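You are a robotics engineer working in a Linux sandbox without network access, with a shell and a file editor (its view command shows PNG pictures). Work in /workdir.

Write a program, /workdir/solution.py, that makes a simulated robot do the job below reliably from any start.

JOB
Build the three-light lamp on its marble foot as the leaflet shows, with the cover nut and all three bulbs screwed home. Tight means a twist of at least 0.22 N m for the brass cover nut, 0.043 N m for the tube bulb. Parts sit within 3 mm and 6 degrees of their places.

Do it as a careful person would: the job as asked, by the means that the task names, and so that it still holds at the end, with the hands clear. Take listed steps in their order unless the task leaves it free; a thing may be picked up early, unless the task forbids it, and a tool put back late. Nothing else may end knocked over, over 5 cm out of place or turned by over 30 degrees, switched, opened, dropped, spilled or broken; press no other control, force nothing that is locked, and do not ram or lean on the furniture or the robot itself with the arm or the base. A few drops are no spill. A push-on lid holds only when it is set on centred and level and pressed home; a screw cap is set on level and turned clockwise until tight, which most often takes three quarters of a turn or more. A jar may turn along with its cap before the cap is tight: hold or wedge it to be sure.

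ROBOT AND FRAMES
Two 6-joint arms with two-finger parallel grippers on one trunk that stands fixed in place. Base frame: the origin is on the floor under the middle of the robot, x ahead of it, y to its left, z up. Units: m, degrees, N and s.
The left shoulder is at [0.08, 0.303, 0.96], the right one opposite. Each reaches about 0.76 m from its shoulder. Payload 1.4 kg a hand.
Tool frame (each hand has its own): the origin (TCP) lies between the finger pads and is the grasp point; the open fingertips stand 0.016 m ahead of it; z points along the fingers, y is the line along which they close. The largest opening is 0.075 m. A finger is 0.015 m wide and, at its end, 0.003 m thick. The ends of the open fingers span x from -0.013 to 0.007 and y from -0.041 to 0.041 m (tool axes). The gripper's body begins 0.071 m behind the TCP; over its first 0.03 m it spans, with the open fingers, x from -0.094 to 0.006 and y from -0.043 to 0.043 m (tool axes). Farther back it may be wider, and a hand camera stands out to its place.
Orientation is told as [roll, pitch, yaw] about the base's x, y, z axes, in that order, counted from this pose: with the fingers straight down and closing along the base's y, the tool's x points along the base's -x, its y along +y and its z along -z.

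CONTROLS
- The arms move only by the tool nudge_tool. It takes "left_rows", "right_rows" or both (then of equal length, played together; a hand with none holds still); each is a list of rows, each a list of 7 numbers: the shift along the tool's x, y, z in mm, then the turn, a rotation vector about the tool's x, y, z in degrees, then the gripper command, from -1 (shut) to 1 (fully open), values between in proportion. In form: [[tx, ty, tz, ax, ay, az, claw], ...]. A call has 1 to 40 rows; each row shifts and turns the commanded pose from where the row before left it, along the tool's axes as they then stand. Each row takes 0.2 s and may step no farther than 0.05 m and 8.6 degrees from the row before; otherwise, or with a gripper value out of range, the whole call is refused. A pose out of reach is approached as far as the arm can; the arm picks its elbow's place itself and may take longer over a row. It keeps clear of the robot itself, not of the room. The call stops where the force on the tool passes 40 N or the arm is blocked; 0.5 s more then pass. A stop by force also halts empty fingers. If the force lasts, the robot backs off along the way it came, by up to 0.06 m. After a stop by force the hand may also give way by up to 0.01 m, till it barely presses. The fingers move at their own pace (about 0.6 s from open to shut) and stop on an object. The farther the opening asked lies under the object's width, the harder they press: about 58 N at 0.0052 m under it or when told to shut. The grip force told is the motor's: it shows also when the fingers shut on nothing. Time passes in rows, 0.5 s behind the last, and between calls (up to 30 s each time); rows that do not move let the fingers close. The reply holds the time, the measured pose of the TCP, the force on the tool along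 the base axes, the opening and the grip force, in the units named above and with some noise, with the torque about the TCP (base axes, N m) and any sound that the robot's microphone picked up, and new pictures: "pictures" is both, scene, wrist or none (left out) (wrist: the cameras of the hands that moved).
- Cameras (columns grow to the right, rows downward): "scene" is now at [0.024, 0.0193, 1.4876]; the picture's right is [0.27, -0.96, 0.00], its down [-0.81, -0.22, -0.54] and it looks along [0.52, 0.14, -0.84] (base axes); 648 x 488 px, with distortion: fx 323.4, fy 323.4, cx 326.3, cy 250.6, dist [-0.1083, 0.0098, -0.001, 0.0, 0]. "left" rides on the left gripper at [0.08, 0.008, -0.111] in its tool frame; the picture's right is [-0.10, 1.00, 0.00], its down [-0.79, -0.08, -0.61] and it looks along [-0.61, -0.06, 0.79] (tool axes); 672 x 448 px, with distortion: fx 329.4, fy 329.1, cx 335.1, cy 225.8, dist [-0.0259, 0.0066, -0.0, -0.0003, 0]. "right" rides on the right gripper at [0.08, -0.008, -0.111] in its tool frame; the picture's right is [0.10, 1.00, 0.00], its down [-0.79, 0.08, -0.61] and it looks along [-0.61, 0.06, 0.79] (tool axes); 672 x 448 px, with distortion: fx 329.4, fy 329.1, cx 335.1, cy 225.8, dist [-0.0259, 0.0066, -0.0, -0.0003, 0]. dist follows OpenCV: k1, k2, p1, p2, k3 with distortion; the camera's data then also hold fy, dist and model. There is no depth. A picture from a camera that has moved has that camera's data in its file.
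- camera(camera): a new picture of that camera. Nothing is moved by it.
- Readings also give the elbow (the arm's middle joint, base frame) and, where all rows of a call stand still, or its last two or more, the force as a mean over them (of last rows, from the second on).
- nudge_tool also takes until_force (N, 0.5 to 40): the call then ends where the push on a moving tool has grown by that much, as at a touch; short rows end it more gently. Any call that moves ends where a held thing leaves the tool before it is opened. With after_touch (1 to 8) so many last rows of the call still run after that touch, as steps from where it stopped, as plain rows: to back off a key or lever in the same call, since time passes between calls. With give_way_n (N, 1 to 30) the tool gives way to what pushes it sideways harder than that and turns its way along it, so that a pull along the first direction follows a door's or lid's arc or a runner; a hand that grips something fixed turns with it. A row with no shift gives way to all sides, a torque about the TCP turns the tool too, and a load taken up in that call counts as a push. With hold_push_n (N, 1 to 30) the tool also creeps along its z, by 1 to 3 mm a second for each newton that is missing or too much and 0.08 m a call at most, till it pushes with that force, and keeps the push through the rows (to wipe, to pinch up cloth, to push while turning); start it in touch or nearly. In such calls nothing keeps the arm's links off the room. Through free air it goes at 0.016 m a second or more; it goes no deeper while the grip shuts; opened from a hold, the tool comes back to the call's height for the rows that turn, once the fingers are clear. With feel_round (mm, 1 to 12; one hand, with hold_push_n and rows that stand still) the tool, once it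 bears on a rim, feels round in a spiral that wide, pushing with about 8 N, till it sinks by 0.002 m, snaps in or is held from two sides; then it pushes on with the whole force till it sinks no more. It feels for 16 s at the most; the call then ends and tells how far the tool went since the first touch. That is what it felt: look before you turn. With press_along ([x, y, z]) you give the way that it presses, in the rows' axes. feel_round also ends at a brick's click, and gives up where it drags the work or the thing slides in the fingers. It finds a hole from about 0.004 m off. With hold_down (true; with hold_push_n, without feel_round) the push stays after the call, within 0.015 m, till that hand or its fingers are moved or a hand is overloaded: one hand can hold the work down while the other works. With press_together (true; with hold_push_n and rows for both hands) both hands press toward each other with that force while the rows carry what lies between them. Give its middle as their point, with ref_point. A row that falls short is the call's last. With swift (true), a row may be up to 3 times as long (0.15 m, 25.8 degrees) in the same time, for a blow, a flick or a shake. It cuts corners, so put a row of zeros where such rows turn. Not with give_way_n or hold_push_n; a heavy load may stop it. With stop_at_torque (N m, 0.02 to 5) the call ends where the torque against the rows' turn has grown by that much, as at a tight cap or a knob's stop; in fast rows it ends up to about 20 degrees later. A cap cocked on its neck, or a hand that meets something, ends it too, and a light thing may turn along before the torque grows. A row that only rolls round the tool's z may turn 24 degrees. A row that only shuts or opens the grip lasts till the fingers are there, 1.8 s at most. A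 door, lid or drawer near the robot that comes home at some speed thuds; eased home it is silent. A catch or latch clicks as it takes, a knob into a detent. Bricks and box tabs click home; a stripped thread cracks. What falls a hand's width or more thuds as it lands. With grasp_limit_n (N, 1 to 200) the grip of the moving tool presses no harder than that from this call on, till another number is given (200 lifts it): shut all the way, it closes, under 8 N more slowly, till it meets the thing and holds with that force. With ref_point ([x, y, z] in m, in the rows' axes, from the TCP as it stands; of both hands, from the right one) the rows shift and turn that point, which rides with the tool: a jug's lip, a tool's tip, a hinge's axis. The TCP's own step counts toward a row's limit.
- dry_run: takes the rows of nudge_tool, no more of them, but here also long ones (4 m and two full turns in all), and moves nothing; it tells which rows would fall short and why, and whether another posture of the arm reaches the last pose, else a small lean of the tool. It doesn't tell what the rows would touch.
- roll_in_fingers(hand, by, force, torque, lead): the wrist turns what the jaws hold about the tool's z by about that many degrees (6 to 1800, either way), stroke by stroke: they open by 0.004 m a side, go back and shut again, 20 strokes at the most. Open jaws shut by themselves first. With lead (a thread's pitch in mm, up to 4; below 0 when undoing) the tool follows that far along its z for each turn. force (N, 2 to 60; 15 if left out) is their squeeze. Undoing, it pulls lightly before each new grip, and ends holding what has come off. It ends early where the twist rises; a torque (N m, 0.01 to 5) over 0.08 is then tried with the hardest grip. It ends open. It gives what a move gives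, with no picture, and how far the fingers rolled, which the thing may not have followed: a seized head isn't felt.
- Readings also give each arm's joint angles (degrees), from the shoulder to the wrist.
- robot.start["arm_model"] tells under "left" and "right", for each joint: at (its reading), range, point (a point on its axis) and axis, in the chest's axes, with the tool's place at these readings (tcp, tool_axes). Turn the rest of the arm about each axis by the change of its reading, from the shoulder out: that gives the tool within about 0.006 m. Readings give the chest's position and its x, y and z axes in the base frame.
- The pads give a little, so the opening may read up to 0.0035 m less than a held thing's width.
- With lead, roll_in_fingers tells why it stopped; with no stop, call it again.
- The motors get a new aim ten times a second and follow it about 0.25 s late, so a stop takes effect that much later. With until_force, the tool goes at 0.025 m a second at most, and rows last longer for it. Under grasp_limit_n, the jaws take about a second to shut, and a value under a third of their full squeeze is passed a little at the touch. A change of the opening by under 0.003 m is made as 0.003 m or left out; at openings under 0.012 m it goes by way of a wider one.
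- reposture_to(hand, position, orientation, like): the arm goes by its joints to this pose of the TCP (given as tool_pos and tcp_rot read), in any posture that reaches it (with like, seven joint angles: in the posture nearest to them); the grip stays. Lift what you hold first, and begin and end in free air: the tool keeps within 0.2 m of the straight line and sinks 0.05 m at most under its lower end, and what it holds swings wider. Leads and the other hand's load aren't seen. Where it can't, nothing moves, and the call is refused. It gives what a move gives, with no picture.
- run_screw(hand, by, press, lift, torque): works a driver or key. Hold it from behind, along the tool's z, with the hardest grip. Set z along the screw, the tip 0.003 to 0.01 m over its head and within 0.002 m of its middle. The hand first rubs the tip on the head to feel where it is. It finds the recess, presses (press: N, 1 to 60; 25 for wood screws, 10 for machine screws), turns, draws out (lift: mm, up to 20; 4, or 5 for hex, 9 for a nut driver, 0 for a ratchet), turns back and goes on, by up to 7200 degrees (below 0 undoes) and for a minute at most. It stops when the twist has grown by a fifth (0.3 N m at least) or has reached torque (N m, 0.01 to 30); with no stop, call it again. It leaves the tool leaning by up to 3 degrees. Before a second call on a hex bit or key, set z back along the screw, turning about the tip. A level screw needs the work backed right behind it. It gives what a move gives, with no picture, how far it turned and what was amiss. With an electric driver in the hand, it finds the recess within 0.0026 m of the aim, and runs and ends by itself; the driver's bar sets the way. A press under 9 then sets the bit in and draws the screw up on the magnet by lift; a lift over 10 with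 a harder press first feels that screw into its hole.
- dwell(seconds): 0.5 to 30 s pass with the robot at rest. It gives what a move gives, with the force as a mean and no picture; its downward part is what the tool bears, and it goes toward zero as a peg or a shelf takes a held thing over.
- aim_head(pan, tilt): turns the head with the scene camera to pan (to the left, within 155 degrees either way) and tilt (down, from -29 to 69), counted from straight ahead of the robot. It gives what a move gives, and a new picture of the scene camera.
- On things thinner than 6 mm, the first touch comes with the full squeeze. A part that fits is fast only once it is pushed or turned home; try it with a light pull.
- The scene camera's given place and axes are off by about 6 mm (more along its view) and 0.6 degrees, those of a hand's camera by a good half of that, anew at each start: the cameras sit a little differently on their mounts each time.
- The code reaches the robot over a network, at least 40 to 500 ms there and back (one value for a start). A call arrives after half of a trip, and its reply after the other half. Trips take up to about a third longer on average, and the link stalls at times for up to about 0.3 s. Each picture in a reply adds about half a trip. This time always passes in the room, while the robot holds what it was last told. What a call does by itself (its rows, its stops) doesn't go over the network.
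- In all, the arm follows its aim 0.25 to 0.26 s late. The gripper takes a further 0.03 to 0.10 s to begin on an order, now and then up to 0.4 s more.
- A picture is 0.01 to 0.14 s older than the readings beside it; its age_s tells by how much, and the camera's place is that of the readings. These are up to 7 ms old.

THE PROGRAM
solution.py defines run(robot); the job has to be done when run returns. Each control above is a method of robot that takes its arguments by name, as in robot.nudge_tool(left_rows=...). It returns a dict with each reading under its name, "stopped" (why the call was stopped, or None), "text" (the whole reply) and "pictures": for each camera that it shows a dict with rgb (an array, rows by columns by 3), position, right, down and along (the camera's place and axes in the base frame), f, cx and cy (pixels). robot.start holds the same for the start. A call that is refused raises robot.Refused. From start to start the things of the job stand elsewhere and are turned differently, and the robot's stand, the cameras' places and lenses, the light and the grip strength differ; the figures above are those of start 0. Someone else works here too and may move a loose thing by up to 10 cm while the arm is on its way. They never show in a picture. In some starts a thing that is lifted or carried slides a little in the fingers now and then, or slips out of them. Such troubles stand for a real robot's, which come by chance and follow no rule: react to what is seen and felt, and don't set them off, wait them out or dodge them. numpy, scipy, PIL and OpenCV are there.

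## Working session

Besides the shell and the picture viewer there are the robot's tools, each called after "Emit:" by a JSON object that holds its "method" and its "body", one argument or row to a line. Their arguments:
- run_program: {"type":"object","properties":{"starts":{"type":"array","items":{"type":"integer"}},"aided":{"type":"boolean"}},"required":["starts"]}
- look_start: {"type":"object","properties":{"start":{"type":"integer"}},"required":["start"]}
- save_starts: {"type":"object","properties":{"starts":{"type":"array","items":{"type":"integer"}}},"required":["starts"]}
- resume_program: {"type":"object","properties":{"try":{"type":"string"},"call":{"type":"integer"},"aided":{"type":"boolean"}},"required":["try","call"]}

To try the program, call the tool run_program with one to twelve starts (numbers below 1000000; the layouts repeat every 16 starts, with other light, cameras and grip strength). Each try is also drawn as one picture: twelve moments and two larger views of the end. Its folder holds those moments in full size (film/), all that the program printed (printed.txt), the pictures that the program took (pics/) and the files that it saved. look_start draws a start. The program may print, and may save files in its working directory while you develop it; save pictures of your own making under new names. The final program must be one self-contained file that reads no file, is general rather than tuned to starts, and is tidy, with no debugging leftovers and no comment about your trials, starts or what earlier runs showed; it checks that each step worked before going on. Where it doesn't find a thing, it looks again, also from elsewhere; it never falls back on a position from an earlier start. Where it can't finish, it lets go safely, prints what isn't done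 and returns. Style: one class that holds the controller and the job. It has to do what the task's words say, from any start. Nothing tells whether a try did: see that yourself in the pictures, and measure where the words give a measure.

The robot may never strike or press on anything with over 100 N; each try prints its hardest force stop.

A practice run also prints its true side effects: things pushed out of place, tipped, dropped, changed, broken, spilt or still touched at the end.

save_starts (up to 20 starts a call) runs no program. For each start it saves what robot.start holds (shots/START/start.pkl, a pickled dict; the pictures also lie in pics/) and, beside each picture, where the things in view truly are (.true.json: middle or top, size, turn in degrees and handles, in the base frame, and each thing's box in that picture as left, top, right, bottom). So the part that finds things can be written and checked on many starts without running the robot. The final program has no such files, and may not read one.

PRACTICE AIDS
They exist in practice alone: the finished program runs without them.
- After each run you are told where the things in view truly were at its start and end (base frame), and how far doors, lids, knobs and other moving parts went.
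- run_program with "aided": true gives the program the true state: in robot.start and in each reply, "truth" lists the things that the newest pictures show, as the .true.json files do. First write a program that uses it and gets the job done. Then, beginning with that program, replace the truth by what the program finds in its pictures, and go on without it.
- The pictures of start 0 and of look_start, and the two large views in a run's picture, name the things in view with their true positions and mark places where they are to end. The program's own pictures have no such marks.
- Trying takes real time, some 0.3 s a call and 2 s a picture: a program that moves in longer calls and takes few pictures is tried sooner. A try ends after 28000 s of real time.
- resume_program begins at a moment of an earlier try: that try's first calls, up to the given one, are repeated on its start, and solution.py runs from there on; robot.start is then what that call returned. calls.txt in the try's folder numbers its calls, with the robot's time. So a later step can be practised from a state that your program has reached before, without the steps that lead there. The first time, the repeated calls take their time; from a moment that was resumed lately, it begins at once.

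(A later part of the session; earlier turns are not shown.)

```bash
cd /workdir && cat src/c_ctl.py src/d_look.py
```

```text
# x, y, z in m; heading and tilt in degrees
SURVEY = {
    "left": [(.25, .50, .97, 35, 5), (.33, .60, .97, 10, 15), (.36, .55, .97, -60, 10), (.24, .36, .94, -10, 20),
             (.38, .36, .96, 55, 10), (.38, .32, .95, -50, 35), (.25, .28, 1.0, -85, 0), (.26, .14, .94, -20, 20),
             (.40, .12, .97, -25, 40), (.36, .06, .96, -100, 15), (.28, .10, .98, 30, 0)],
    "right": [(.26, -.08, .97, 10, 10), (.38, -.04, .96, 80, 20), (.40, -.12, .96, 20, 40), (.36, -.14, .97, -45, 0),
              (.24, -.20, .93, 40, 20), (.26, -.28, 1.0, 85, 0), (.38, -.30, .95, 50, 35), (.24, -.33, .94, 0, 15),
              (.36, -.42, .96, 70, 10), (.30, -.48, .97, 25, 25), (.27, -.42, .98, -10, -5)]}


STEM = 3        # the stack of parts on the foot's stem; the stacks 0 to 2 stand on the arms

# in the leaflet's order: the height of each seat over its foot or arm, and how far the part is lowered onto it (mm)
SEATS = {"column": (23.6, 94.4), "hub": (81.6, 36.4), "arm": (88.6, 14.5), "nut": (103, 15), "cup": (26.3, 53.7),
         "sleeve": (29, 51), "bulb": (66.6, 13.5), "shade": (63, 61.5)}
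# how far over its seat a screwed part meets its thread, and how near its seat it is seen when home (mm);
# the squeeze (N), press (mm) and twist (N m) that tighten it; how far the fingers slip round it, if it gives no stop
THREADS = {"nut": Record(start=7.7, home=1.4, squeeze=35, press=12, twist=0.3, slip=np.inf),
           "bulb": Record(start=6, home=1.7, squeeze=11, press=3, twist=0.13, slip=400 * DEG)}
HANGING = turned(np.eye(4), (0, 3 * DEG, 0), (-EYE, 0, 0))      # how an arm hangs till the nut holds it
LIMIT = 8       # setbacks in a row after which the job is given up
SHAKE = np.array([0.8, 0.7, 0.8, 1.3, 1.5, 1.5]) * DEG      # more than friction holds each joint back


def stacks_of(kind):
    return range(3) if COUNTS[kind] == 3 else [STEM]


def seat_on(foot, kind, stack):
    """The pose of a part when it is home, on a foot that stands there."""
    if stack != STEM:
        foot = foot @ upright(0, 0, 0, stack * 120 * DEG) @ pose((PIN + EYE, 0, SEATS["arm"][0] * MM))
    return foot if kind in ("foot", "arm") else foot @ pose(SEATS[kind][0] * MM * UP)


def mouth_of(kind):
    """The point of a part that goes onto its seat first."""
    return np.array([-EYE * (kind == "arm"), 0, 0])


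def first_perch(kind):
    """How a part rests over its seat when it has just been put on."""
    return HANGING if kind == "arm" else pose(THREADS[kind].start * MM * UP) if kind in THREADS else np.eye(4)


def lamp_at(foot, before=None):
    """The shapes and poses of the lamp's parts, up to a kind."""
    kinds = takewhile(lambda kind: kind != before, ["foot", *SEATS])
    return [(SHAPES[kind], seat_on(foot, kind, stack)) for kind in kinds for stack in stacks_of(kind)]


def station(x, y, z, heading, tilt):
    return tool_pose(np.array([x, y, z]), heading * DEG, tilt * DEG)


def eased(count):
    """Shares of a way that starts and ends gently."""
    share = np.arange(1, count + 1) / count
    return share - 0.4 * np.sin(2 * np.pi * share) / (2 * np.pi)


class Setback(Exception):
    """A step didn't work as planned."""


class LampBuilder:
    """The controller and the job."""

    def __init__(self, robot):
        self.robot, self.reply = robot, robot.start
        self.errors = {hand: np.zeros(len(MOUNT_DOUBT)) for hand in HANDS}
        self.level = np.eye(4)
        self.aim = {hand: self.read_pose(hand) for hand in HANDS}
        self.opening = {hand: WIDE for hand in HANDS}
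        self.parts, self.traces, self.site = [], [], None
        self.setbacks = 0
        self.dice = np.random.default_rng(0)

    # ------------------------------------------------------------ readings and moves

    def read_pose(self, hand):
        T = pose(self.reply[f"{hand}_tool_pos"])
        T[:3, :3] = Rotation.from_euler("xyz", self.reply[f"{hand}_tcp_rot"], degrees=True).as_matrix()
        return T @ FINGERS_DOWN

    def joints(self, hand):
        return np.delete(self.reply[f"{hand}_joint angles"], 2) * DEG

    def width(self, hand):
        return self.reply[f"{hand}_gripper_width"]

    def correction(self, hand, q):
        return self.level @ corrected(hand, q, self.errors[hand])

    def tool(self, hand):
        """Where the tool truly is."""
        return self.correction(hand, self.joints(hand)) @ self.read_pose(hand)

    def goal(self, hand):
        """Where the tool truly comes to rest if nothing is in its way."""
        return self.correction(hand, inverse(hand, self.aim[hand])[0]) @ self.aim[hand]

    def in_motor_terms(self, hand, T):
        read = T
        for _ in range(3):
            read = inv(self.correction(hand, inverse(hand, read)[0])) @ T
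        return read

    def rebase(self, hand, share=1.0):
        """Counts further moves from where the tool rests, or from part way there, which makes up for friction and load."""
        self.aim[hand] = between(self.aim[hand], self.read_pose(hand), share)

    def play(self, moves, pictures="none", **options):
        """Takes each hand through its poses, one a row; a number among them is a new opening. False if cut short."""
        rows, stride = {hand: [] for hand in moves}, 2.5 if options.get("swift") else 1
        for hand, poses in moves.items():
            for T in poses:
                if np.isscalar(T):
                    self.opening[hand], target = T, self.aim[hand]
                else:
                    target = self.in_motor_terms(hand, T)
                step = inv(self.aim[hand]) @ target
                shift, turn = step[:3, 3] / MM, turn_between(np.eye(4), step)
                count = int(max(norm(shift) / 48, norm(turn) / (8.4 * DEG)) / stride) + 1
                rows[hand] += [np.r_[shift @ pose(turn=turn * k / count)[:3, :3] / count, turn / DEG / count,
                                     min(2 * self.opening[hand] / WIDE - 1, 1)].round(4).tolist() for k in range(count)]
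                self.aim[hand] = target
        total = max(map(len, rows.values()))
        for hand in rows:
            rows[hand] += [[0.0] * 6 + rows[hand][-1][6:]] * (total - len(rows[hand]))
        for first in range(0, total, 40):
            self.reply = self.robot.nudge_tool(**{f"{hand}_rows": rows[hand][first:first + 40] for hand in rows},
                                               pictures=pictures if first + 40 >= total else "none", **options)
            self.heard()  #D
            for part in self.parts:
                if part.hand:
                    part.T = self.tool(part.hand) @ inv(part.hold)
            if self.reply["stopped"] or any("out of reach" in key for key in self.reply):
                for hand in rows:
                    self.rebase(hand)
                    if "left the tool" in str(self.reply["stopped"]) and self.held(hand):
                        self.lose(self.held(hand), "slipped out of the fingers")
                return False
        return True

    def line(self, start, end, step):
        """Poses along a straight move."""
        rows = max(norm((end - start)[:3, 3]) / step, norm(turn_between(start, end)) / (8 * DEG), 0.1)
        return [between(start, end, share) for share in eased(int(np.ceil(1.4 * rows)))]

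    def swing(self, hand, start, end):
        """Poses along a move in which all joints turn evenly."""
        a, b = inverse(hand, start)[0], inverse(hand, end)[0]
        way = forward(hand, np.linspace(a, b, 9))[0]
        count = 1.4 * 8 * max(max(norm(B[:3, 3] - A[:3, 3]) / 0.045, norm(turn_between(A, B)) / (8 * DEG))
                              for A, B in zip(way, way[1:]))
        return list(forward(hand, a + eased(int(count) + 1)[:, None] * (b - a))[0])

    def glide(self, hand, *stations, step=0.03, rest=0, **options):
        """Straight moves from station to station."""
        poses = [self.goal(hand)]
        for T in stations:
            poses += self.line(poses[-1], T, step)
        return self.play({hand: poses[1:] + poses[-1:] * rest}, **options)

    def grip(self, hand, opening, newtons=200):
        self.play({hand: [opening]}, grasp_limit_n=newtons)
        self.rebase(hand)
        return self.width(hand)

    def travel(self, hand, end, opening=None, **options):
        """Takes a hand to a pose by a free way. Its fingers narrow as it sets out, but widen only on arrival."""
        opening = opening or self.opening[hand]
        self.opening[hand] = min(opening, self.opening[hand])
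        poses = [self.goal(hand)]
        for T in self.plan_route(hand, poses[0], end):
            poses += self.swing(hand, poses[-1], T)
        through = self.play({hand: poses[1:] + [opening]}, **options)
        self.check_grip(hand)
        if not through:
            reached = norm((poses - self.tool(hand))[:, :3, 3]).argmin()
            self.play({hand: poses[reached::-1][:6]})
            raise Setback(f"the {hand} hand was stopped on its way")

    def park(self, hand):
        home = station(0.25, 0.35 * SIDE[hand], 0.98, 0, 10)
        if norm(self.goal(hand)[:3, 3] - home[:3, 3]) > 0.02:
            self.travel(hand, home, None if self.held(hand) else WIDE)

    def shake(self, hand, T):
        """Poses of a dying shake of all joints about T, which leaves none held back by friction but hardly moves the tool."""
        q = inverse(hand, T)[0]
        ways = SHAKE * (2 * np.indices([2] * 6).reshape(6, -1).T - 1)
        way = ways[norm((forward(hand, q + ways)[0] - T)[:, :3, 3] * (1, 1, 2)).argmin()]
        return list(forward(hand, q + np.outer([1, -0.85, 0.7, -0.55, 0.4, -0.25, 0.1, 0], way))[0])

    def settle(self, hand, T):
        """Brings the tool to rest at T. A small miss is half chance, so only half of it is made up for."""
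        for _ in range(4):
            if not self.play({hand: self.line(self.goal(hand), T, 0.01) + self.shake(hand, T)}):
                raise Setback(f"the {hand} hand was stopped")
            miss = self.tool(hand)[:3, 3] - T[:3, 3]
            self.say("settle", hand, miss / MM, turn_between(T, self.tool(hand)) / DEG)  #D
            miss = max(norm(miss * (1, 1, 0.4)), 0.08 * norm(turn_between(T, self.tool(hand))))
            self.rebase(hand, np.interp(miss, (2 * MM, 8 * MM), (0.5, 1)))
            if miss < 1.6 * MM:
                break

    # ------------------------------------------------------------ looking

    def view(self, hand):
        picture = self.reply["pictures"][hand]
        view = Record(hand=hand, rgb=picture["rgb"], given=camera_pose(picture), dist=np.array(picture["dist"], float),
                      K=np.array([[picture["f"], 0, picture["cx"]], [0, picture["fy"], picture["cy"]], [0, 0, 1]]),
                      q=self.joints(hand), read=self.read_pose(hand), widths={h: self.width(h) for h in HANDS},
                      readings={h: (self.joints(h), self.read_pose(h)) for h in HANDS})
        return prepare(self.placed(view))

    def look(self, hand):
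        self.reply = {**self.reply, "pictures": self.robot.camera(camera=hand)["pictures"]}
        return self.view(hand)

    def placed(self, view, T=None):
        """Sets where a view's camera and the hands were."""
        tools = {hand: self.correction(hand, q) @ read for hand, (q, read) in view.readings.items()}
        tool = tools[view.hand]
        view.T = seated(tool @ inv(view.read) @ view.given, tool, self.errors[view.hand][6:12])
        if T is not None:
            tools[view.hand], view.T = T @ inv(view.T) @ tool, T
        view.hands = [shape for hand in HANDS for shape in hand_shapes(tools[hand], view.widths[hand])]
        view.open = 1 - painted(view, view.hands)
        return view

    def look_round(self):
        """Takes both cameras over the empty-handed round of stations."""
        views = []
        for stations in zip(*SURVEY.values()):
            ways = {hand: self.swing(hand, self.goal(hand), station(*s)) for hand, s in zip(SURVEY, stations)}
            self.play({hand: way + way[-1:] * 2 for hand, way in ways.items()}, pictures="wrist")
            views += [self.view(hand) for hand in HANDS]
        return views

    def shapes(self, *but):
        return [(SHAPES[part.kind], part.T) for part in self.parts if not any(part is b for b in but)]

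    def loose(self, kind):
        return [part for part in self.parts if part.kind == kind and part.stack is None]

    def missing(self):
        counts = {kind: count - sum(part.kind == kind for part in self.parts) for kind, count in COUNTS.items()}
        return {kind: count for kind, count in counts.items() if count}

    def add_missing(self, views, region, rests):
        things, self.guesses = find_things(views, self.bare, region, self.missing(), self.shapes(), rests)
        self.parts += [Record(kind=thing.kind, T=thing.T, hand=None, stack=None, cleared=False) for thing in things]
        self.say('found', [(t.kind, round(t.share, 2), round(lean_of(t.T) / DEG)) for t in things if len(things) < 5], self.missing())  #D

    def strike_off(self, part):
        self.parts = [other for other in self.parts if other is not part]

    def refit(self, views, region, lift=1.5 * MM):
        """Fits the things that rest in a region anew, and strikes off those that the views show to be gone."""
        for part in self.parts:
            if part.stack is None and not part.hand and region[cells_at(part.T[:3, 3])]:
                others = self.shapes(part)
                found = locate(best_views(views, SHAPES[part.kind], part.T, 4, others), part.kind, part.T, 2 * MM, others,
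                               lift, any_yaw=part.kind == "bulb")
                self.say("refit", part.kind, found.share, round(found.length), (found.T - part.T)[:3, 3] / MM)  #D
                if found.length > 150 and found.share > 0.4:
                    part.T = found.T
                elif found.length > 150:
                    self.strike_off(part)

    def survey(self):
        """Learns the arms' errors, finds the things, and maps the table."""
        views = self.look_round()
        self.errors = bundle_adjust(views)
        self.map_table(views)

    def map_table(self, views):
        self.bare = {hand: table_hue([view for view in views if view.hand == hand]) for hand in HANDS}
        self.region = work_region(bare_table(views, self.bare))
        self.add_missing(views, self.region, usual_rests)
        self.refit(views, self.region, 3 * MM)
        self.level = levelling(self.parts)
        for view in views:
            self.placed(view, self.level @ view.T)
        for part in self.parts:
            part.T = grounded(part.kind, shifted(part.T, carry(self.level, part.T[:3, 3]) - part.T[:3, 3]))
        if self.missing():
            self.add_missing(views, self.region, usual_rests)
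        self.refit(views, self.region, MM)
        covered = np.any([footprint(*thing) for thing in self.shapes()], 0)
        top = bare_table(views, self.bare)
        free = top | (distance_to(covered) < 0.012)
        holes = ndimage.label(~free)[0]
        self.free = free | (np.bincount(holes.ravel()) < 100)[holes]
        self.clutter = clutter(self.free, top)
```

```bash
cd /workdir && cat src/f_skill.py src/h_job.py
```

```text
    # ------------------------------------------------------------ keeping track of things

    def lamp(self, but=None):
        return [part for part in self.parts if part.stack is not None and part is not but]

    def stacked(self, stack, but=None):
        return [part for part in self.lamp(but) if part.stack == stack]

    def mounted(self, kind, stack):
        return next((part for part in self.stacked(stack) if part.kind == kind), None)

    def seat(self, kind, stack):
        return seat_on(self.site, kind, stack)

    def move_lamp(self, move):
        self.site, nut = move @ self.site, self.mounted("nut", STEM)
        for part in self.lamp():
            if nut and part.kind == "arm":      # the nut's last turn lifts the arms
                part.perch = between(np.eye(4), HANGING, 0 if nut.tight else np.clip(nut.perch[2, 3] / (1.3 * MM) - 0.5, 0, 1))
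            part.T = self.seat(part.kind, part.stack) @ part.perch

    def fit_parts(self, views, parts, free, start=np.eye(4)):
        """The move that lays some of the lamp's parts on what the views show."""
        shape = joined([(SHAPES[part.kind], part.T) for part in parts])
        others = [(SHAPES[part.kind], (np.eye(4) if part.stack is None else start) @ part.T)
                  for part in self.parts if not any(part is member for member in parts)]
        found = search(views, shape, start, free, others)
        self.show(views, shape, found, others, f"parts{len(parts)}")  #D
        return found

    def follow_lamp(self, views, but=None):
        """Finds where the lamp now stands: work on it may have shifted or turned it."""
        self.move_lamp(upright(*self.site[:2, 3], TABLE, yaw_of(self.site)) @ inv(self.site))
        parts, middle = self.lamp(but), self.site[:3, 3]
        keyed, tries = any(part.kind in SYMMETRY for part in parts), []
        free = freedom(middle, np.diag([3, 3, 1.5]) * MM, [2 * keyed * DEG * UP])
        for view, yaw in [(view, 0) for view in views] + [(views[-1], yaw) for yaw in range(-60, 60, 8) if keyed]:
            tries.append(self.fit_parts([view], parts, free, turned(np.eye(4), yaw * DEG * UP, middle)))
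            if not yaw and tries[-1].share > 0.45 and tries[-1].length > 150:
                break
        found = max(tries, key=lambda found: found.share * min(found.length, 150))
        self.say("lamp", (carry(found.T, middle) - middle) / MM, yaw_of(found.T) / DEG, found.share, len(tries))  #D
        if found.share < 0.33:
            self.lose(self.mounted("foot", STEM), "isn't where it was")
        self.move_lamp(found.T)

    def fit_stack(self, view, stack, but=None, shifts=np.diag([2, 2, 1.2]) * MM):
        parts = self.stacked(stack, but)
        keyed = any(part.kind in SYMMETRY for part in parts)
        return self.fit_parts([view], parts, freedom(self.seat("foot", stack)[:3, 3], shifts, np.diag([0.6, 0.6, 1.5 * keyed]) * DEG))

    def fit_held(self, views, part, slack=1.0):
        tool = self.tool(part.hand)
        axes = slack * tool[:3, :3].T
        turns = list(axes * np.array([[1.2], [3], [1.2]]) * DEG) + [3 * DEG * part.T[:3, 2]] * (part.kind in SYMMETRY)
        free = freedom(tool[:3, 3], axes * np.array([[2], [0.8], [2]]) * MM, turns)
        found = search(views, SHAPES[part.kind], part.T, free, self.shapes(part))
        self.show(views, SHAPES[part.kind], found, self.shapes(part), f"held {part.kind}")  #D
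        return found

    def fit_near(self, view, parts, move, point):
        """Makes a move of some parts exact round a point."""
        shape = joined([(SHAPES[part.kind], move @ part.T) for part in parts], point, 0.034)
        found = fit([view], shape, np.eye(4), freedom(point, 0.5 * MM * np.eye(3), 0.5 * DEG * np.eye(3)), self.shapes(*parts), reach=1.6)
        shape.corners = shape.spots  #D
        self.show([view], shape, found, self.shapes(*parts), "near")  #D
        return found.T @ move

    def note_hold(self, part, T):
        self.say("hold moved", part.kind, (inv(self.tool(part.hand)) @ T)[:3, 3] / MM - inv(part.hold)[:3, 3] / MM,  #D
                 turn_between(part.T, T) @ self.tool(part.hand)[:3, :3] / DEG)  #D
        part.T, part.hold = T, inv(T) @ self.tool(part.hand)

    def look_across(self, part):
        """The empty hand's view of a held part, set so that it shows the part where the holding hand has it."""
        view, shape = self.look(OTHER[part.hand]), SHAPES[part.kind]
        middle = carry(part.T, shape.middle)
        across = linalg.null_space([middle - view.T[:3, 3]]).T
        found = search([view], shape, part.T, freedom(middle, 3 * MM * across, 0.7 * DEG * np.eye(3)), self.shapes(part))
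        self.show([view], shape, found, self.shapes(part), "across")  #D
        return self.placed(view, shifted(view.T, middle - carry(found.T, shape.middle))) if found.share > 0.35 else view

    def sight(self, part, stack, view, doubt):
        """Places the lamp by how a view shows it under a held part, which tells little along the line of sight.

        Takes and returns the covariance of the lamp's place."""
        mouth, shifts = mouth_of(part.kind), np.linalg.cholesky(doubt + MM ** 2 * np.eye(3)).T
        below, held = self.fit_stack(view, stack, shifts=shifts), self.fit_held([view], part)
        if min(below.share, held.share) < 0.35 or min(below.length, held.length) < 100:
            return doubt
        point, at = carry(part.T, mouth), carry(held.T, mouth)
        stand = self.fit_near(view, self.stacked(stack), below.T, at - 0.01 * UP)
        seen = carry(inv(stand) @ self.fit_near(view, [part], held.T @ inv(part.T), at + 0.005 * UP) @ part.T, mouth)
        free = np.vstack([below.free, held.free])
        free = np.vstack([free[:, :3] + np.cross(free[:, 3:], point), 7 * MM * unit(point - view.T[:3, 3]), 0.2 * MM * np.eye(3)])
        gain = doubt @ np.linalg.inv(doubt + free.T @ free)
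        self.move_lamp(pose(gain @ (point - seen)))
        self.say("sight", view.hand, (point - seen) / MM, gain @ (point - seen) / MM, np.sqrt(np.linalg.eigvalsh((doubt - gain @ doubt)[:2, :2])) / MM)  #D
        return doubt - gain @ doubt

    def held(self, hand):
        return next((part for part in self.parts if part.hand == hand), None)

    def lose(self, part, why):
        """Strikes a thing off the list, to be looked for."""
        self.strike_off(part)
        self.traces.append(part.T[:3, 3])
        raise Setback(f"the {part.kind} {why}")

    def check_grip(self, hand):
        if (part := self.held(hand)) and self.width(hand) < min(0.6 * part.width, part.width - 5 * MM):
            self.lose(part, "slipped out of the fingers")

    def check_hold(self, part, view):
        """Finds how a thing now sits in the fingers."""
        self.check_grip(part.hand)
        found = self.fit_held([view], part)
        if found.share < 0.55:
            found = likeliest([found, self.fit_held([view], part, 3)])
        if found.share > 0.35:
            self.note_hold(part, found.T)

    def check_resting(self, part, view):
        """Finds how a thing now rests where it was last seen."""
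        others = self.shapes(part)
        found = locate([view], part.kind, part.T, 3 * MM, others)
        self.show([view], SHAPES[part.kind], found, others, f"rest {part.kind}")  #D
        self.say("rests", part.kind, (found.T - part.T)[:3, 3] / MM)  #D
        if found.share < 0.42:
            self.lose(part, "isn't where it was")
        part.T = found.T

    def fit_seated(self, part, views, lean=0.0):
        """A mounted part's pose over its seat, by the view that shows it best."""
        tries = []
        for view in views:
            below = self.fit_stack(view, STEM if part.kind == "arm" else part.stack, but=part).T
            others = [(SHAPES[other.kind], below @ other.T) for other in self.lamp(part)]
            free = freedom(carry(below @ part.T, mouth_of(part.kind)), np.diag([1.5, 1.5, 2.5 + 15 * lean]) * MM,
                           np.diag([lean, lean, 2 * DEG * (part.kind in SYMMETRY)]))
            found = search([view], SHAPES[part.kind], below @ part.T, free, others)
            self.show([view], SHAPES[part.kind], found, others, "seated")  #D
            found.T = inv(below @ self.seat(part.kind, part.stack)) @ found.T
            self.say("seated", found.T[:3, 3] / MM, lean_of(found.T) / DEG, found.share, round(found.length))  #D
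            tries.append(found)
        return max(tries, key=lambda found: found.share * min(found.length, 300) ** 0.5)

    def check_seat(self, part, views):
        """Makes sure that a part sits where it was put. Returns how far a screwed part has still to go."""
        self.follow_lamp(views, but=part)
        found = self.fit_seated(part, views)
        if found.share < 0.45:
            found = max(found, self.fit_seated(part, views, 10 * DEG), key=lambda found: found.share)
        if found.share < 0.35:
            self.lose(part, "isn't on its seat")
        height = found.T[2, 3]
        if height - first_perch(part.kind)[2, 3] > 4.5 * MM or lean_of(found.T) > 8 * DEG:
            part.T, part.stack = self.seat(part.kind, part.stack) @ found.T, None
            raise Setback(f"the {part.kind} isn't down on its seat")
        if part.kind in THREADS:
            part.perch = pose(height * UP)
        return height

    def add_mounted(self, kind, stack):
        """Looks whether a lost part has come down on its seat."""
        part = Record(kind=kind, hand=None, stack=stack, cleared=True, tight=kind not in THREADS, perch=first_perch(kind))
        part.T = self.seat(kind, stack) @ part.perch
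        if views := self.look_at(carry(part.T, SHAPES[kind].middle), 25 * DEG, 0.2, 2):
            self.follow_lamp(views)
            part.T = self.seat(kind, stack) @ part.perch
            if any((found := self.fit_seated(part, views, lean)).share > 0.55 and found.length > 100 for lean in (0, 10 * DEG)):
                self.parts.append(part)
                self.check_seat(part, views)

    def look_at(self, point, rise, distance, looks):
        """Views of a point from several sides, by the hands that are empty."""
        views, bearings = [], []
        for _ in range(looks):
            plans = {hand: self.plan_view(hand, point, rise, distance, bearings) for hand in HANDS if not self.held(hand)}
            hand = min(plans, key=lambda hand: plans[hand].cost + 4 * (point[1] * SIDE[hand] < 0))
            if np.isfinite(plans[hand].cost):
                bearings.append(plans[hand].bearing)
                with suppress(Setback):
                    self.travel(hand, plans[hand].T, WIDE, pictures="wrist")
                    views.append(self.view(hand))
        return views

    def seek(self):
        """Looks for what is missing: where it was last, on its seat, then all over the table."""
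        near = [np.r_[trace[:2], TABLE] for trace in self.traces]
        spots = [np.array([x, y, TABLE]) for y in np.arange(-0.4, 0.8, 0.16) for x in (0.28, 0.46)]
        views, self.traces = [], []
        for points, looks in ((near, 3), (spots, 1)):
            views += [view for point in points for view in self.look_at(point, 45 * DEG, 0.27, looks)]
            if views:
                distance = np.min([norm(MAP - point[:2]) for point in points], 0)
                self.refit(views, distance < 0.13)
                self.add_missing(views, self.region & (distance < 0.22), all_rests)
            if points is near and self.mounted("foot", STEM):
                kind, stack = self.open_places()[0]
                if kind in self.missing() and not self.mounted(kind, stack):
                    self.add_mounted(kind, stack)
            if not self.missing().keys() - {"block"}:
                return
        raise Setback(f"can't find {', '.join(self.missing())}")

    # ------------------------------------------------------------ the job

    def follow(self, part, leg):
        """Takes a thing, if it isn't held yet, and does a leg of its way that ends off the lamp."""
        if not np.isfinite(leg.cost):
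            raise Setback(f"no way to move the {part.kind}")
        self.say("leg", part.kind, leg.way, leg.hand, leg.cost)  #D
        if not part.hand:
            self.take(part, leg.hand, leg.hold)
        if leg.way == "table":
            self.set_down(part, leg.T)
        elif leg.way == "air":
            self.hand_over(part, leg)

    def clear(self, part):
        """Moves a part out of the lamp's way."""
        starts = self.start_holds(part)
        ends = {hand: np.where(HOLDS[part.kind].builds, 0, np.inf) for hand in HANDS}
        part.cleared = True
        self.follow(part, self.best_leg(self.plan_relays(part, starts, ends, lamp_at(self.site)), starts))

    def place_foot(self, foot):
        if norm(foot.T[:2, 3] - self.site[:2, 3]) > 0.02 and not self.lamp():
            starts, room, legs = self.start_holds(foot), self.room(but=[foot]), []
            for hand, start in starts.items():
                ends = self.hold_costs(hand, "foot", self.site, BACK, room, building=True).reshape(-1, 36)
                tilts, spins = np.divmod(start.index, 36)
                turns = np.arange(-17, 19)
                costs = start.costs[:, None] + ends[tilts[:, None], (spins[:, None] + turns) % 36] + (turns / 9) ** 2
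                k, turn = np.unravel_index(costs.argmin(), costs.shape)
                legs.append(Record(way="table", hand=hand, hold=k, cost=costs.min(), T=self.site @ SPINS[turns[turn]]))
            self.follow(foot, self.best_leg(legs, starts))
        foot.stack, foot.perch, foot.tight = STEM, np.eye(4), True
        self.move_lamp(pose(foot.T[:3, 3] - self.site[:3, 3]))

    def bring(self, kind, stack):
        """Does the next leg of the way of a part to its seat."""
        parts = [part for part in self.loose(kind) if part.hand] or self.loose(kind)
        seat = self.seat(kind, stack)
        ends = self.end_holds(parts[0], seat)
        for detours in (False, True):
            leg, part = min([(self.plan_move(part, seat, ends, detours), part) for part in parts], key=lambda pair: pair[0].cost)
            if leg.cost < 6:
                break
        self.follow(part, leg)
        if leg.way == "direct":
            self.mark(f"mount {kind} {stack}")  #D
            self.mount(part, stack)

    def open_places(self):
        """The kinds and stacks of the parts that aren't home yet, in the leaflet's order, far arms first."""
        stacks = sorted(range(3), key=lambda stack: -round(self.seat("arm", stack)[0, 3], 1)) + [STEM]
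        return [(kind, stack) for kind in ["foot", *SEATS] for stack in stacks
                if stack in stacks_of(kind) and not ((part := self.mounted(kind, stack)) and part.tight)]

    def next_step(self):
        kind, stack = self.open_places()[0]
        self.mark(f"{kind} {stack}")  #D
        if self.traces or not (self.mounted(kind, stack) or self.loose(kind)):
            self.seek()
        elif part := self.mounted(kind, stack):
            self.tighten(part)
        elif kind != "foot":
            self.bring(kind, stack)
        else:
            foot = self.loose("foot")[0]
            parts = [part for part in self.parts if part.kind in SEATS and not (foot.hand or self.lamp())]
            part = next((part for part in parts if part.hand), None) or next(
                (part for part in parts if not part.cleared and self.in_the_way(part)), None)
            self.clear(part) if part else self.place_foot(foot)

    def recover(self):
        """Brings empty hands away from whatever they were at."""
        empty = [hand for hand in HANDS if not self.held(hand)]
        for hand in empty:
            if self.opening[hand] < 0.07:
                self.draw_back(hand, max(self.opening[hand], self.width(hand) + 0.02))
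        for hand in empty + empty:
            with suppress(Setback):
                self.park(hand)

    def leave(self):
        """Puts down what is still held, and takes the hands clear."""
        for hand in HANDS:
            with suppress(Setback):
                if part := self.held(hand):
                    self.clear(part)
            with suppress(Setback):
                self.park(hand)

    def work(self):
        left = np.inf
        while self.open_places() and self.setbacks < LIMIT:
            try:
                self.next_step()
            except (Setback, self.robot.Refused) as setback:
                print(f"Setback: {setback}.")
                self.say("SETBACK", setback)  #D
                self.setbacks += 1
                self.recover()
            if len(self.open_places()) < left:
                self.setbacks, left = 0, len(self.open_places())

    def build(self):
        self.survey()
        for _ in range(2):
            with suppress(Setback):
                if self.missing().keys() - {"block"}:
                    self.seek()
        if not self.loose("foot"):
            print("Not done: the lamp's foot wasn't found.")
            return
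        self.site = self.plan_site()
        self.work()
        self.leave()
        self.mark("end")  #D
        left = Counter(kind for kind, _ in self.open_places())
        print("Not done: " + ", ".join(f"{count} x {kind}" for kind, count in left.items()) if left else "The lamp is built.")


def run(robot):
    LampBuilder(robot).build()
```

```bash
cd /workdir && cat src/g_hand.py devrun.py sol_dev.py tmp/f1.py
```

```text
    # ------------------------------------------------------------ taking and putting

    def close_on(self, part, hand, index, check):
        """Brings an open hand to a hold and shuts it. `check` finds the thing anew in a picture."""
        holds = HOLDS[part.kind]
        self.travel(hand, part.T @ holds.T[index] @ pose((0, 0, -BACK)), holds.opening[index], pictures="wrist")
        check(part, self.view(hand))
        self.settle(hand, part.T @ holds.T[index] @ pose((0, 0, -0.025)))
        check(part, self.look(hand))
        tool = part.T @ holds.T[index]
        self.glide(hand, tool, step=0.008)
        if norm(self.tool(hand)[:3, 3] - tool[:3, 3]) > 7.5 * MM:
            raise Setback(f"the fingers met something beside the {part.kind}")
        width = self.grip(hand, 0, SQUEEZE[part.kind])
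        self.say("gripped", part.kind, hand, holds.tilt[index] / DEG, (inv(tool) @ self.tool(hand))[:3, 3] / MM,  #D
                 (width - holds.width[index]) / MM, self.reply[f"{hand}_grasp_force"])  #D
        return -6 * MM < width - holds.width[index] < 4.5 * MM

    def attach(self, part, hand, index):
        hold = inv(part.T) @ self.tool(hand)
        part.hold = hold @ pose((0, (inv(hold) @ HOLDS[part.kind].T[index])[1, 3], 0))
        part.hand, part.hold_index, part.width = hand, index, self.width(hand)

    def take(self, part, hand, index):
        """Picks a thing up from where it rests."""
        self.park(OTHER[hand])
        if not self.close_on(part, hand, index, self.check_resting):
            raise Setback(f"the {part.kind} wasn't between the fingers")
        self.attach(part, hand, index)
        self.glide(hand, shifted(self.goal(hand), (BACK + DROOP.get(part.kind, 0)) * UP), step=0.015, pictures="wrist")
        self.rebase(hand)
        self.check_hold(part, self.view(hand))

    def draw_back(self, hand, opening, **options):
        self.grip(hand, opening)
        self.glide(hand, self.goal(hand) @ pose((0, 0, -BACK)), step=0.02, **options)

    def set_down(self, part, T):
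        hand = part.hand
        self.travel(hand, shifted(T, 0.04 * UP) @ part.hold, pictures="wrist")
        self.check_hold(part, self.view(hand))
        self.settle(hand, shifted(T, 0.014 * UP) @ part.hold)
        self.glide(hand, shifted(T, -(4 * MM + DROOP.get(part.kind, 0)) * UP) @ part.hold, step=0.004)
        self.say("set down", (part.T - T)[:3, 3] / MM, turn_between(T, part.T) / DEG, self.reply[f"{hand}_force"])  #D
        part.hand, part.T = None, shifted(T, (part.T - T)[:3, 3] * (1, 1, 0))
        self.draw_back(hand, HOLDS[part.kind].opening[part.hold_index], pictures="wrist")
        self.check_resting(part, self.view(hand))

    def hand_over(self, part, leg):
        giver, taker = part.hand, OTHER[part.hand]

        def check(part, view):
            self.check_grip(giver)
            self.check_hold(part, view)

        self.travel(giver, leg.T @ part.hold, pictures="wrist")
        self.check_hold(part, self.view(giver))
        if not self.close_on(part, taker, leg.next_hold, check):
            raise Setback(f"the {taker} hand missed the {part.kind}")
        opening = HOLDS[part.kind].opening[part.hold_index]
        self.attach(part, taker, leg.next_hold)
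        self.draw_back(giver, opening)
        self.check_hold(part, self.look(taker))
        self.park(giver)

    def over(self, part, seat, height, aside=(0, 0)):
        """The tool's pose that has a held part so high over a seat, which is given from the foot."""
        return self.site @ seat @ pose((*aside, height)) @ part.hold

    def miss(self, part, seat):
        """Where a held part's mouth is, from where it is when seated."""
        mouth = mouth_of(part.kind)
        return carry(inv(self.site @ seat) @ part.T, mouth) - mouth

    def watch(self, part, stack, seat, across):
        """Takes the empty hand to where its camera sees a held part over its seat, across a direction."""
        helper, entry = OTHER[part.hand], SEATS[part.kind][1] * MM
        busy = [self.over(part, seat, height) @ pose((0, 0, -back)) for height, back in ((entry, 0), (0, 0), (0, BACK))]
        plan = self.plan_view(helper, carry(self.site @ seat, mouth_of(part.kind) + entry * UP), 22 * DEG, 0.19,
                              [np.arctan2(across[1], across[0])], [part, *self.stacked(stack)], busy)
        if np.isfinite(plan.cost):
            with suppress(Setback):
                self.travel(helper, plan.T, WIDE)

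    def line_up(self, part, stack, seat):
        """Brings a held part's mouth just over the top of a stack, by views from two sides."""
        hand, entry = part.hand, SEATS[part.kind][1] * MM
        doubt, sure = np.diag([3.5 * MM, 3.5 * MM, 2.5 * MM]) ** 2, False
        across = carry(part.T, mouth_of(part.kind)) - carry(self.tool(hand), CAMERA)
        self.settle(hand, self.over(part, seat, entry + 0.01))
        for look in range(4):
            if not sure:
                self.watch(part, stack, seat, across)
            self.check_hold(part, view := self.look(hand))
            views = [view, self.look_across(part)]
            if not look:
                self.follow_lamp(views)
            for view in views:
                doubt = self.sight(part, stack, view, doubt)
            spreads, ways = np.linalg.eigh(doubt[:2, :2])
            sure, across = spreads[1] < (0.8 * MM) ** 2 or look > 1, ways[:, 1]
            self.say("miss", self.miss(part, seat) / MM, sure)  #D
            near = norm(self.miss(part, seat)[:2]) < 5 * MM
            if sure or not near:
                self.settle(hand, self.over(part, seat, entry + (4 if sure else 10) * MM))
                doubt = doubt + (0.3 * MM) ** 2 * np.eye(3)
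            if sure and near:
                return

    def lower(self, part, seat, depth, press, step):
        """Lowers a held part, feeling round if it stops early. True if a picture shows it under that depth."""
        hand, turns = part.hand, np.arange(24) * 55 * DEG
        spiral = np.linspace(1.5, 4.5, 24)[:, None] * MM * np.c_[np.cos(turns), np.sin(turns)]
        for feel in (False, True):
            poses, top = [self.goal(hand)], self.miss(part, seat)[2]
            if feel:
                poses += [self.over(part, seat, top + MM)] + [self.over(part, seat, top - 3.5 * MM, at) for at in spiral]
                poses += [self.over(part, seat, top - 4 * MM)]
            poses += self.line(poses[-1], self.over(part, seat, depth - press), step)
            self.play({hand: poses[1:]}, pictures="wrist")
            self.check_hold(part, self.view(hand))
            self.say("felt" if feel else "lowered", (self.miss(part, seat) - depth * UP) / MM, self.reply[f"{hand}_force"])  #D
            if self.miss(part, seat)[2] < depth:
                return True
        return False

    def make_way(self, hand, T):
        """Takes the other hand off, if the robot would hold this one back from T for it."""
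        step = inv(self.aim[hand]) @ self.in_motor_terms(hand, T)
        row = [*step[:3, 3] / MM, *turn_between(np.eye(4), step) / DEG, 1]
        if "other arm" in self.robot.dry_run(**{f"{hand}_rows": [[float(value) for value in row]]})["text"]:
            self.say("make way")  #D
            self.park(OTHER[hand])

    def mount(self, part, stack):
        """Lowers a held part onto its seat, and lets go once it is seen there."""
        hand, kind = part.hand, part.kind
        entry, stop = SEATS[kind][1] * MM, first_perch(kind)[2, 3] * (kind in THREADS)
        for attempt in range(3):
            turn, cost = self.best_turn(part, self.seat(kind, stack))
            if not np.isfinite(cost):
                raise Setback(f"the {kind} can't be brought to its seat as it is held")
            if not attempt:
                seat = seat_on(np.eye(4), kind, stack) @ turn
                self.travel(hand, self.over(part, seat, entry + 0.025))
            self.line_up(part, STEM if kind == "arm" else stack, seat)
            self.make_way(hand, self.over(part, seat, stop - 0.02))
            if self.lower(part, seat, entry - 4 * MM, 6 * MM, 3 * MM) and self.lower(part, seat, stop + 4 * MM, 9 * MM, 7 * MM):
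                break
            self.look(OTHER[hand])  #D
            self.glide(hand, self.over(part, seat, entry + 0.012), step=0.008)
        else:
            if self.setbacks and kind != "bulb":        # it may sit otherwise in the fingers than is thought
                self.clear(part)
                self.lose(part, "doesn't go on, and is to be taken anew")
            raise Setback(f"the {kind} doesn't go on")
        part.stack, part.tight, part.perch = stack, kind not in THREADS, first_perch(kind)
        part.hand, part.T = None, self.seat(kind, stack) @ part.perch
        self.draw_back(hand, HOLDS[kind].opening[part.hold_index], pictures="wrist")
        self.check_seat(part, [self.view(hand), self.look(OTHER[hand])])

    def tighten(self, part):
        """Turns a nut or a bulb clockwise, stroke by stroke, till it is seen home and goes no farther."""
        thread, (hand, hold, sweep) = THREADS[part.kind], self.plan_strokes(part)
        width = GRIPS[part.kind][0][1] * MM
        opening, lowest, stops, idle, beyond = width + 18 * MM, np.inf, 0, 0, 0

        def at(angle, press=0.0):
            return self.seat(part.kind, part.stack) @ upright(0, 0, part.perch[2, 3] - press * MM, -angle) @ hold

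        self.park(OTHER[hand])
        self.travel(hand, at(0) @ pose((0, 0, -BACK)), opening, pictures="wrist")
        self.check_seat(part, [self.view(hand)])
        self.settle(hand, at(0) @ pose((0, 0, -0.025)))
        self.glide(hand, at(0), step=0.008, pictures="wrist")
        while True:
            height = self.check_seat(part, [self.view(hand)])
            home = height < thread.home * MM
            if height < lowest - 0.7 * MM:
                lowest, idle = height, 0
            part.tight = home and (stops >= 2 or beyond > thread.slip)
            if part.tight or stops > 3 or idle > 720 * DEG:
                break
            self.play({hand: [at(0), 0.0]}, grasp_limit_n=thread.squeeze)
            if abs(self.width(hand) - width) > 4 * MM:
                raise Setback(f"the {part.kind} isn't between the fingers")
            angles = np.linspace(0, sweep, int(sweep / (8 * DEG)) + 2)[1:]
            free = self.play({hand: [at(angle, thread.press * min(1, angle / (25 * DEG))) for angle in angles] + [at(sweep)]},
                             stop_at_torque=thread.twist)
            angle = -turn_between(at(0), self.tool(hand))[2]
            stops, idle, beyond = 0 if free else stops + 1, idle + max(angle, 20 * DEG), home * (beyond + angle)
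            self.say("stroke", angle / DEG, stops, self.width(hand) / MM, (self.tool(hand) - at(angle))[:3, 3] / MM, self.reply[f"{hand}_force"], self.reply[f"{hand}_moment"] @ UP * 100)  #D
            self.grip(hand, opening)
            self.say("opened", (self.tool(hand) - at(angle))[:3, 3] / MM)  #D
            back = [at(share * angle) for share in 1 - eased(int(abs(angle) / (14 * DEG)) + 2)]
            self.play({hand: back + back[-1:]}, swift=True, pictures="wrist")
            self.say("back", (self.tool(hand) - at(0))[:3, 3] / MM)  #D
        self.draw_back(hand, opening)
        if not part.tight:
            raise Setback(f"the {part.kind} doesn't come tight")
"""dev wrapper: logging, checkpoints, fit pictures"""
import sys,pickle,glob,time,os,traceback
sys.path.insert(0,'/workdir')
exec(compile(''.join(open(f).read() for f in sorted(glob.glob('/workdir/src/*.py'))),'all','exec'))
from devlib import Rec
from mont import tag
np.set_printoptions(precision=1,suppress=True,linewidth=170)
def crop(v,sh,T,others,t,size=300):
    px=project(v,carry(T,sh.corners))[0]
    lo,hi=np.clip(px.min(0),0,v.rgb.shape[1::-1]),np.clip(px.max(0),0,v.rgb.shape[1::-1]);c=(lo+hi)/2;w=max((hi-lo).max()*1.25,30);s=-size/w
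    A=np.c_[np.eye(2)*s,size/2-s*c];im=cv2.warpAffine(v.rgb[:,:,::-1].copy(),A,(size,size),flags=cv2.INTER_CUBIC);im=(255*(im/255.)**.65).astype(np.uint8)
    l=outline(v,sh,T,others,100)
    if len(l.points):
        for p in project(v,carry(T,l.points))[0]@A[:,:2].T+A[:,2]: cv2.circle(im,(int(p[0]*16),int(p[1]*16)),14,(0,255,0),-1,cv2.LINE_AA,4)
    return tag(im,t)
class Dev(LampBuilder):
    def __init__(s,robot,resume=None):
        r=Rec(robot);LampBuilder.__init__(s,r);s._out=open('dev.txt','w');s._k=0;os.makedirs('fits',exist_ok=True);s._t=time.time()
        if resume:
            s.__dict__.update(pickle.load(open(f'/workdir/runs/{resume[0]}/ck_{resume[1]}.pkl','rb')));r._n=resume[1]
            s.errors={h:np.r_[e,np.zeros(19-len(e))] for h,e in s.errors.items()}
    def say(s,*a): print(s.robot._n,*[round(float(x),2) if isinstance(x,float) else np.array(x) if isinstance(x,tuple) else x for x in a],file=s._out,flush=True)
    def mark(s,t):
        s.say('=====',t,'clock',s.reply['clock'],'real',round(time.time()-s._t),'cpu',round(time.process_time()))
        d={k:v for k,v in s.__dict__.items() if k[0]!='_' and k not in('robot','guesses')};d['reply']={k:v for k,v in s.reply.items() if k!='pictures'}
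        pickle.dump(d,open(f'ck_{s.robot._n}.pkl','wb'))
    def show(s,views,shape,found,others,t):
        s.say('  fit',t,views[0].hand[0],found.share,round(found.length),found.amounts)
        for v in views[:2]:
            s._k+=1;cv2.imwrite(f'fits/{s.robot._n:04d}_{s._k:04d}.jpg',crop(v,shape,found.T,others,f'{s.robot._n}{v.hand[0]} {t} {found.share:.2f}'))
    def heard(s):
        t=[l for l in s.reply['text'].split('\n') if not l.startswith(('left_','right_','left joints','right joints','chest','head','clock','picture'))]
        if t: s.say('  !!',t)
LIMIT=3
import sys
sys.path.insert(0,'/workdir')
from devrun import *
def run(robot):
    b=Dev(robot)
    try:
        b.build()
    except Exception:
        b.say(traceback.format_exc());print('CRASH',traceback.format_exc()[-600:])
"""planning from fallen attitudes"""
import sys;sys.path.insert(0,'/workdir/tmp')
from sim import *
class Done(Exception): pass
def state(n,kind):
    b=stated(n);b.__class__=Sim;b.robot=Replay;b.log=[];b.at={h:station(*SURVEY[h][-1]) for h in HANDS}
    b.site=b.plan_site()
    with contextlib.redirect_stdout(io.StringIO()):
        while b.open_places()[0][0]!=kind:
            try: b.next_step()
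            except Setback: b.setbacks+=1;b.recover()
    b.setbacks=0
    return b
import copy
for kind in sys.argv[2:]:
  b0=state(int(sys.argv[1]),kind);rng=np.random.default_rng(1)
  for r,rest in enumerate(all_rests(kind)):
    out=[]
    for t in range(4):
        b=copy.deepcopy(b0);b.log=[]
        ps=b.loose(kind);p=ps[0];b.parts=[q for q in b.parts if not any(q is x for x in ps[1:])]
        room=np.minimum(distance_to(~b.free),distance_to(np.any([footprint(*th) for th in b.shapes(p)],0)))
        cells=np.argwhere((room>SHAPES[kind].radius+.005)&(MAP[...,0]<.55)&(MAP[...,1]>-.4)&(MAP[...,1]<.55));xy=MAP[tuple(cells[rng.integers(len(cells))])]
        p.T=upright(*xy,0,rng.uniform(0,6.28))@rest;k=0;fails=0
        with contextlib.redirect_stdout(io.StringIO()):
            while p.stack is None and k<8:
                k+=1
                try: b.next_step()
                except Setback: b.setbacks+=1;b.recover();b.log.append('x')
        out.append(('OK ' if p.stack is not None else 'FAIL ')+'%.2f,%.2f '%tuple(xy)+' '.join(l.split(':')[-1] for l in b.log))
    print(kind,r,'lean',round(np.degrees(np.arccos(rest[2,2]))),'x up',round(rest[2,0],2),' | '.join(out),flush=True)
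```

```bash
cd /workdir && nproc && free -g | head -2 && cat tmp/d1.py tmp/sim.py tmp/r1.py | head -150
```

```text
2
               total        used        free      shared  buff/cache   available
Mem:               3           0           3           0           0           3
import sys;sys.path.insert(0,'/workdir')
from dv import *
def topview(b,sc=3):
    im=np.zeros(MAP.shape[:2]+(3,),np.uint8);im[b.region]=(90,40,40);im[b.free]=(70,110,70)
    c=np.round((b.clutter[:,:2]-MAP[0,0])/CELL).astype(int)
    for (i,j),z in sorted(zip(map(tuple,c),b.clutter[:,2]),key=lambda a:a[1]): im[i,j]=(0,int((z-TABLE)*800),200)
    im=cv2.resize(im,None,fx=sc,fy=sc,interpolation=0)
    col=dict(foot=(230,230,230),column=(0,0,220),hub=(0,160,220),arm=(20,20,20),nut=(0,220,220),cup=(0,110,170),sleeve=(200,255,255),shade=(220,80,0),bulb=(255,200,255),block=(120,160,200))
    for p in sorted(b.parts,key=lambda p:p.kind!='block'):
        cv2.fillConvexPoly(im,cv2.convexHull(np.int32(((carry(p.T,SHAPES[p.kind].corners)[:,:2]-MAP[0,0])/CELL+.5)*sc)[:,::-1]),col[p.kind])
    return im[::-1,::-1]
if __name__=='__main__':
  ims=[];cr=[]
  for s in map(int,sys.argv[1:]):
    b,V,X=surveyed(s);t=time.time();b.map_table(V)
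    print(s,'t',round(time.time()-t,1),b.missing(),'level',turn_between(np.eye(4),b.level)/DEG,len(b.clutter),' '.join(f"{p.kind[:3]}{p.share:.2f}/{z:.1f}" for p in b.parts if abs(z:=(p.T[2,3]-grounded(p.kind,p.T)[2,3])*1000)>2.5 or p.share<.58))
    b.robot=None;b.reply={k:v for k,v in b.reply.items() if k!='pictures'};pickle.dump(b.__dict__,open(SURV[s]+'/state.pkl','wb'))
    ims.append(tag(topview(b),s))
    for g in b.parts:
        if g.kind in('bulb','block'): v=best_views(V,SHAPES[g.kind],g.T,1,b.shapes(g))[0];cr.append(draw(v,[(SHAPES[g.kind],g.T)],225,f'{s} {g.share:.2f}',b.shapes(g)))
"""planning-only run of the whole job"""
import sys;sys.path.insert(0,'/workdir')
from dv import *
class Sim(LampBuilder):
    def say(s,*a):
        if a[0]=='leg': s.log.append(f'{a[1]}:{a[2][0]}{a[3][0].upper()}{a[4]:.0f}')
        if a[0]=='SETBACK': s.log.append(f'<<{a[1]}>>')
        if a[0]=='site': s.log.append('site %.2f %.2f %d'%(*a[1],a[2]))
        if a[0]=='view' and a[2]>9: s.log.append(f'(view {a[2]:.0f})')
        if a[0]=='strokes': s.log.append(f'[{a[1][0].upper()}{a[4]}]')
    def tool(s,h): return s.at[h]
    goal=tool
    def width(s,h): return s.held(h).width if s.held(h) else s.opening[h]
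    def put(s,h,T):
        s.at[h]=T
        if p:=s.held(h): p.T=T@inv(p.hold)
    def travel(s,h,T,opening=None,**o):
        opening=opening or s.opening[h];s.opening[h]=min(opening,s.opening[h]);s.plan_route(h,s.at[h],T);s.put(h,T);s.opening[h]=opening
    def close(s,p,h,i):
        H=HOLDS[p.kind];s.travel(h,p.T@H.T[i]@pose((0,0,-BACK)),H.opening[i]);s.at[h]=p.T@H.T[i];s.opening[h]=0
        p.hand,p.hold,p.hold_index,p.width=h,H.T[i]@pose(s.dice.normal(0,1.2*MM,3)*(1,0,1),s.dice.normal(0,.9*DEG,3)),i,H.width[i]
    def take(s,p,h,i):
        s.park(OTHER[h]);s.close(p,h,i);s.put(h,shifted(s.at[h],BACK*UP))
    def back(s,h,o): s.at[h]=s.at[h]@pose((0,0,-BACK));s.opening[h]=o
    def set_down(s,p,T):
        h=p.hand;s.travel(h,shifted(T,.04*UP)@p.hold);s.put(h,T@p.hold);p.hand=None;s.back(h,HOLDS[p.kind].opening[p.hold_index])
    def hand_over(s,p,leg):
        g=p.hand;s.travel(g,leg.T@p.hold);o=HOLDS[p.kind].opening[p.hold_index];s.close(p,OTHER[g],leg.next_hold);s.back(g,o);s.park(g)
    def mount(s,p,stack):
        h,kind=p.hand,p.kind;entry=SEATS[kind][1]*MM;turn,cost=s.best_turn(p,s.seat(kind,stack))
        if not np.isfinite(cost): raise Setback(f"{kind} can't be brought")
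        seat=seat_on(np.eye(4),kind,stack)@turn;s.travel(h,s.over(p,seat,entry+.025));s.put(h,s.over(p,seat,entry+.01));was=s.at[OTHER[h]]
        s.watch(p,STEM if kind=='arm' else stack,seat,carry(p.T,mouth_of(kind))-carry(s.at[h],CAMERA))
        if was is s.at[OTHER[h]]: s.log.append('(no view)')
        if kind=='arm':
            was=s.at[OTHER[h]];s.watch(p,STEM,seat,carry(p.T,mouth_of(kind))-carry(was,CAMERA))
            if was is s.at[OTHER[h]]: s.log.append('(no view 2)')
        s.put(h,s.over(p,seat,0));p.stack,p.tight,p.perch=stack,kind not in THREADS,np.eye(4);p.hand,p.T=None,s.seat(kind,stack);s.back(h,HOLDS[p.kind].opening[p.hold_index])
    def tighten(s,p):
        h,hold,sw=s.plan_strokes(p);s.park(OTHER[h]);s.travel(h,p.T@hold@pose((0,0,-BACK)),GRIPS[p.kind][0][1]*MM+.018);p.tight=True
    def draw_back(s,h,o,**k): s.back(h,o)
import io,contextlib
def sim(n,seed=0):
    b=stated(n);b.__class__=Sim;b.robot=Replay;b.log=[];b.dice=np.random.default_rng(seed);b.at={h:station(*SURVEY[h][-1]) for h in HANDS};t=time.time()
    b.site=b.plan_site()
    with contextlib.redirect_stdout(io.StringIO()): b.work();b.leave()
    print(n,'LEFT',len(b.open_places()),round(time.time()-t),' '.join(b.log),flush=True);return b
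if __name__=='__main__':
    for n in sys.argv[1:]: sim(int(n))
import sys;sys.path.insert(0,'/workdir/tmp')
from sim import *
old=Sim.plan_route
import functools;print=functools.partial(print,file=sys.stderr)
def pr(s,h,a,b):
    try: return old(s,h,a,b)
    except Setback:
        room=s.room(h);op=s.opening[h] or s.width(h);T=np.array([a,b]);m,r=arm_balls(h,T,op)
        noarm=Record(tree=room.tree,balls=[],slack=0);far=Record(tree=cKDTree([[9,9,9]]),balls=room.balls,slack=0);none=Record(tree=far.tree,balls=[],slack=0)
        print('FAIL',h,len(s.log),s.log[-1],'things',gaps(noarm,m,r)/MM,'arm',gaps(far,m,r)/MM,'body',gaps(none,m,r)/MM,'\n  from',a[:3,3],np.degrees(inverse(h,a)[0]),'to',b[:3,3],np.degrees(inverse(h,b)[0]),'other',s.at[OTHER[h]][:3,3],s.held(h) and s.held(h).kind)
        ok=0;st=s.dice
        s.dice=np.random.default_rng(5)
        for k in range(5):
            try: old(s,h,a,b);ok+=1
            except Setback: pass
        s.dice=st;print('  retry ok',ok)
        raise
Sim.plan_route=pr
for n in sys.argv[1:]: sim(int(n))
```

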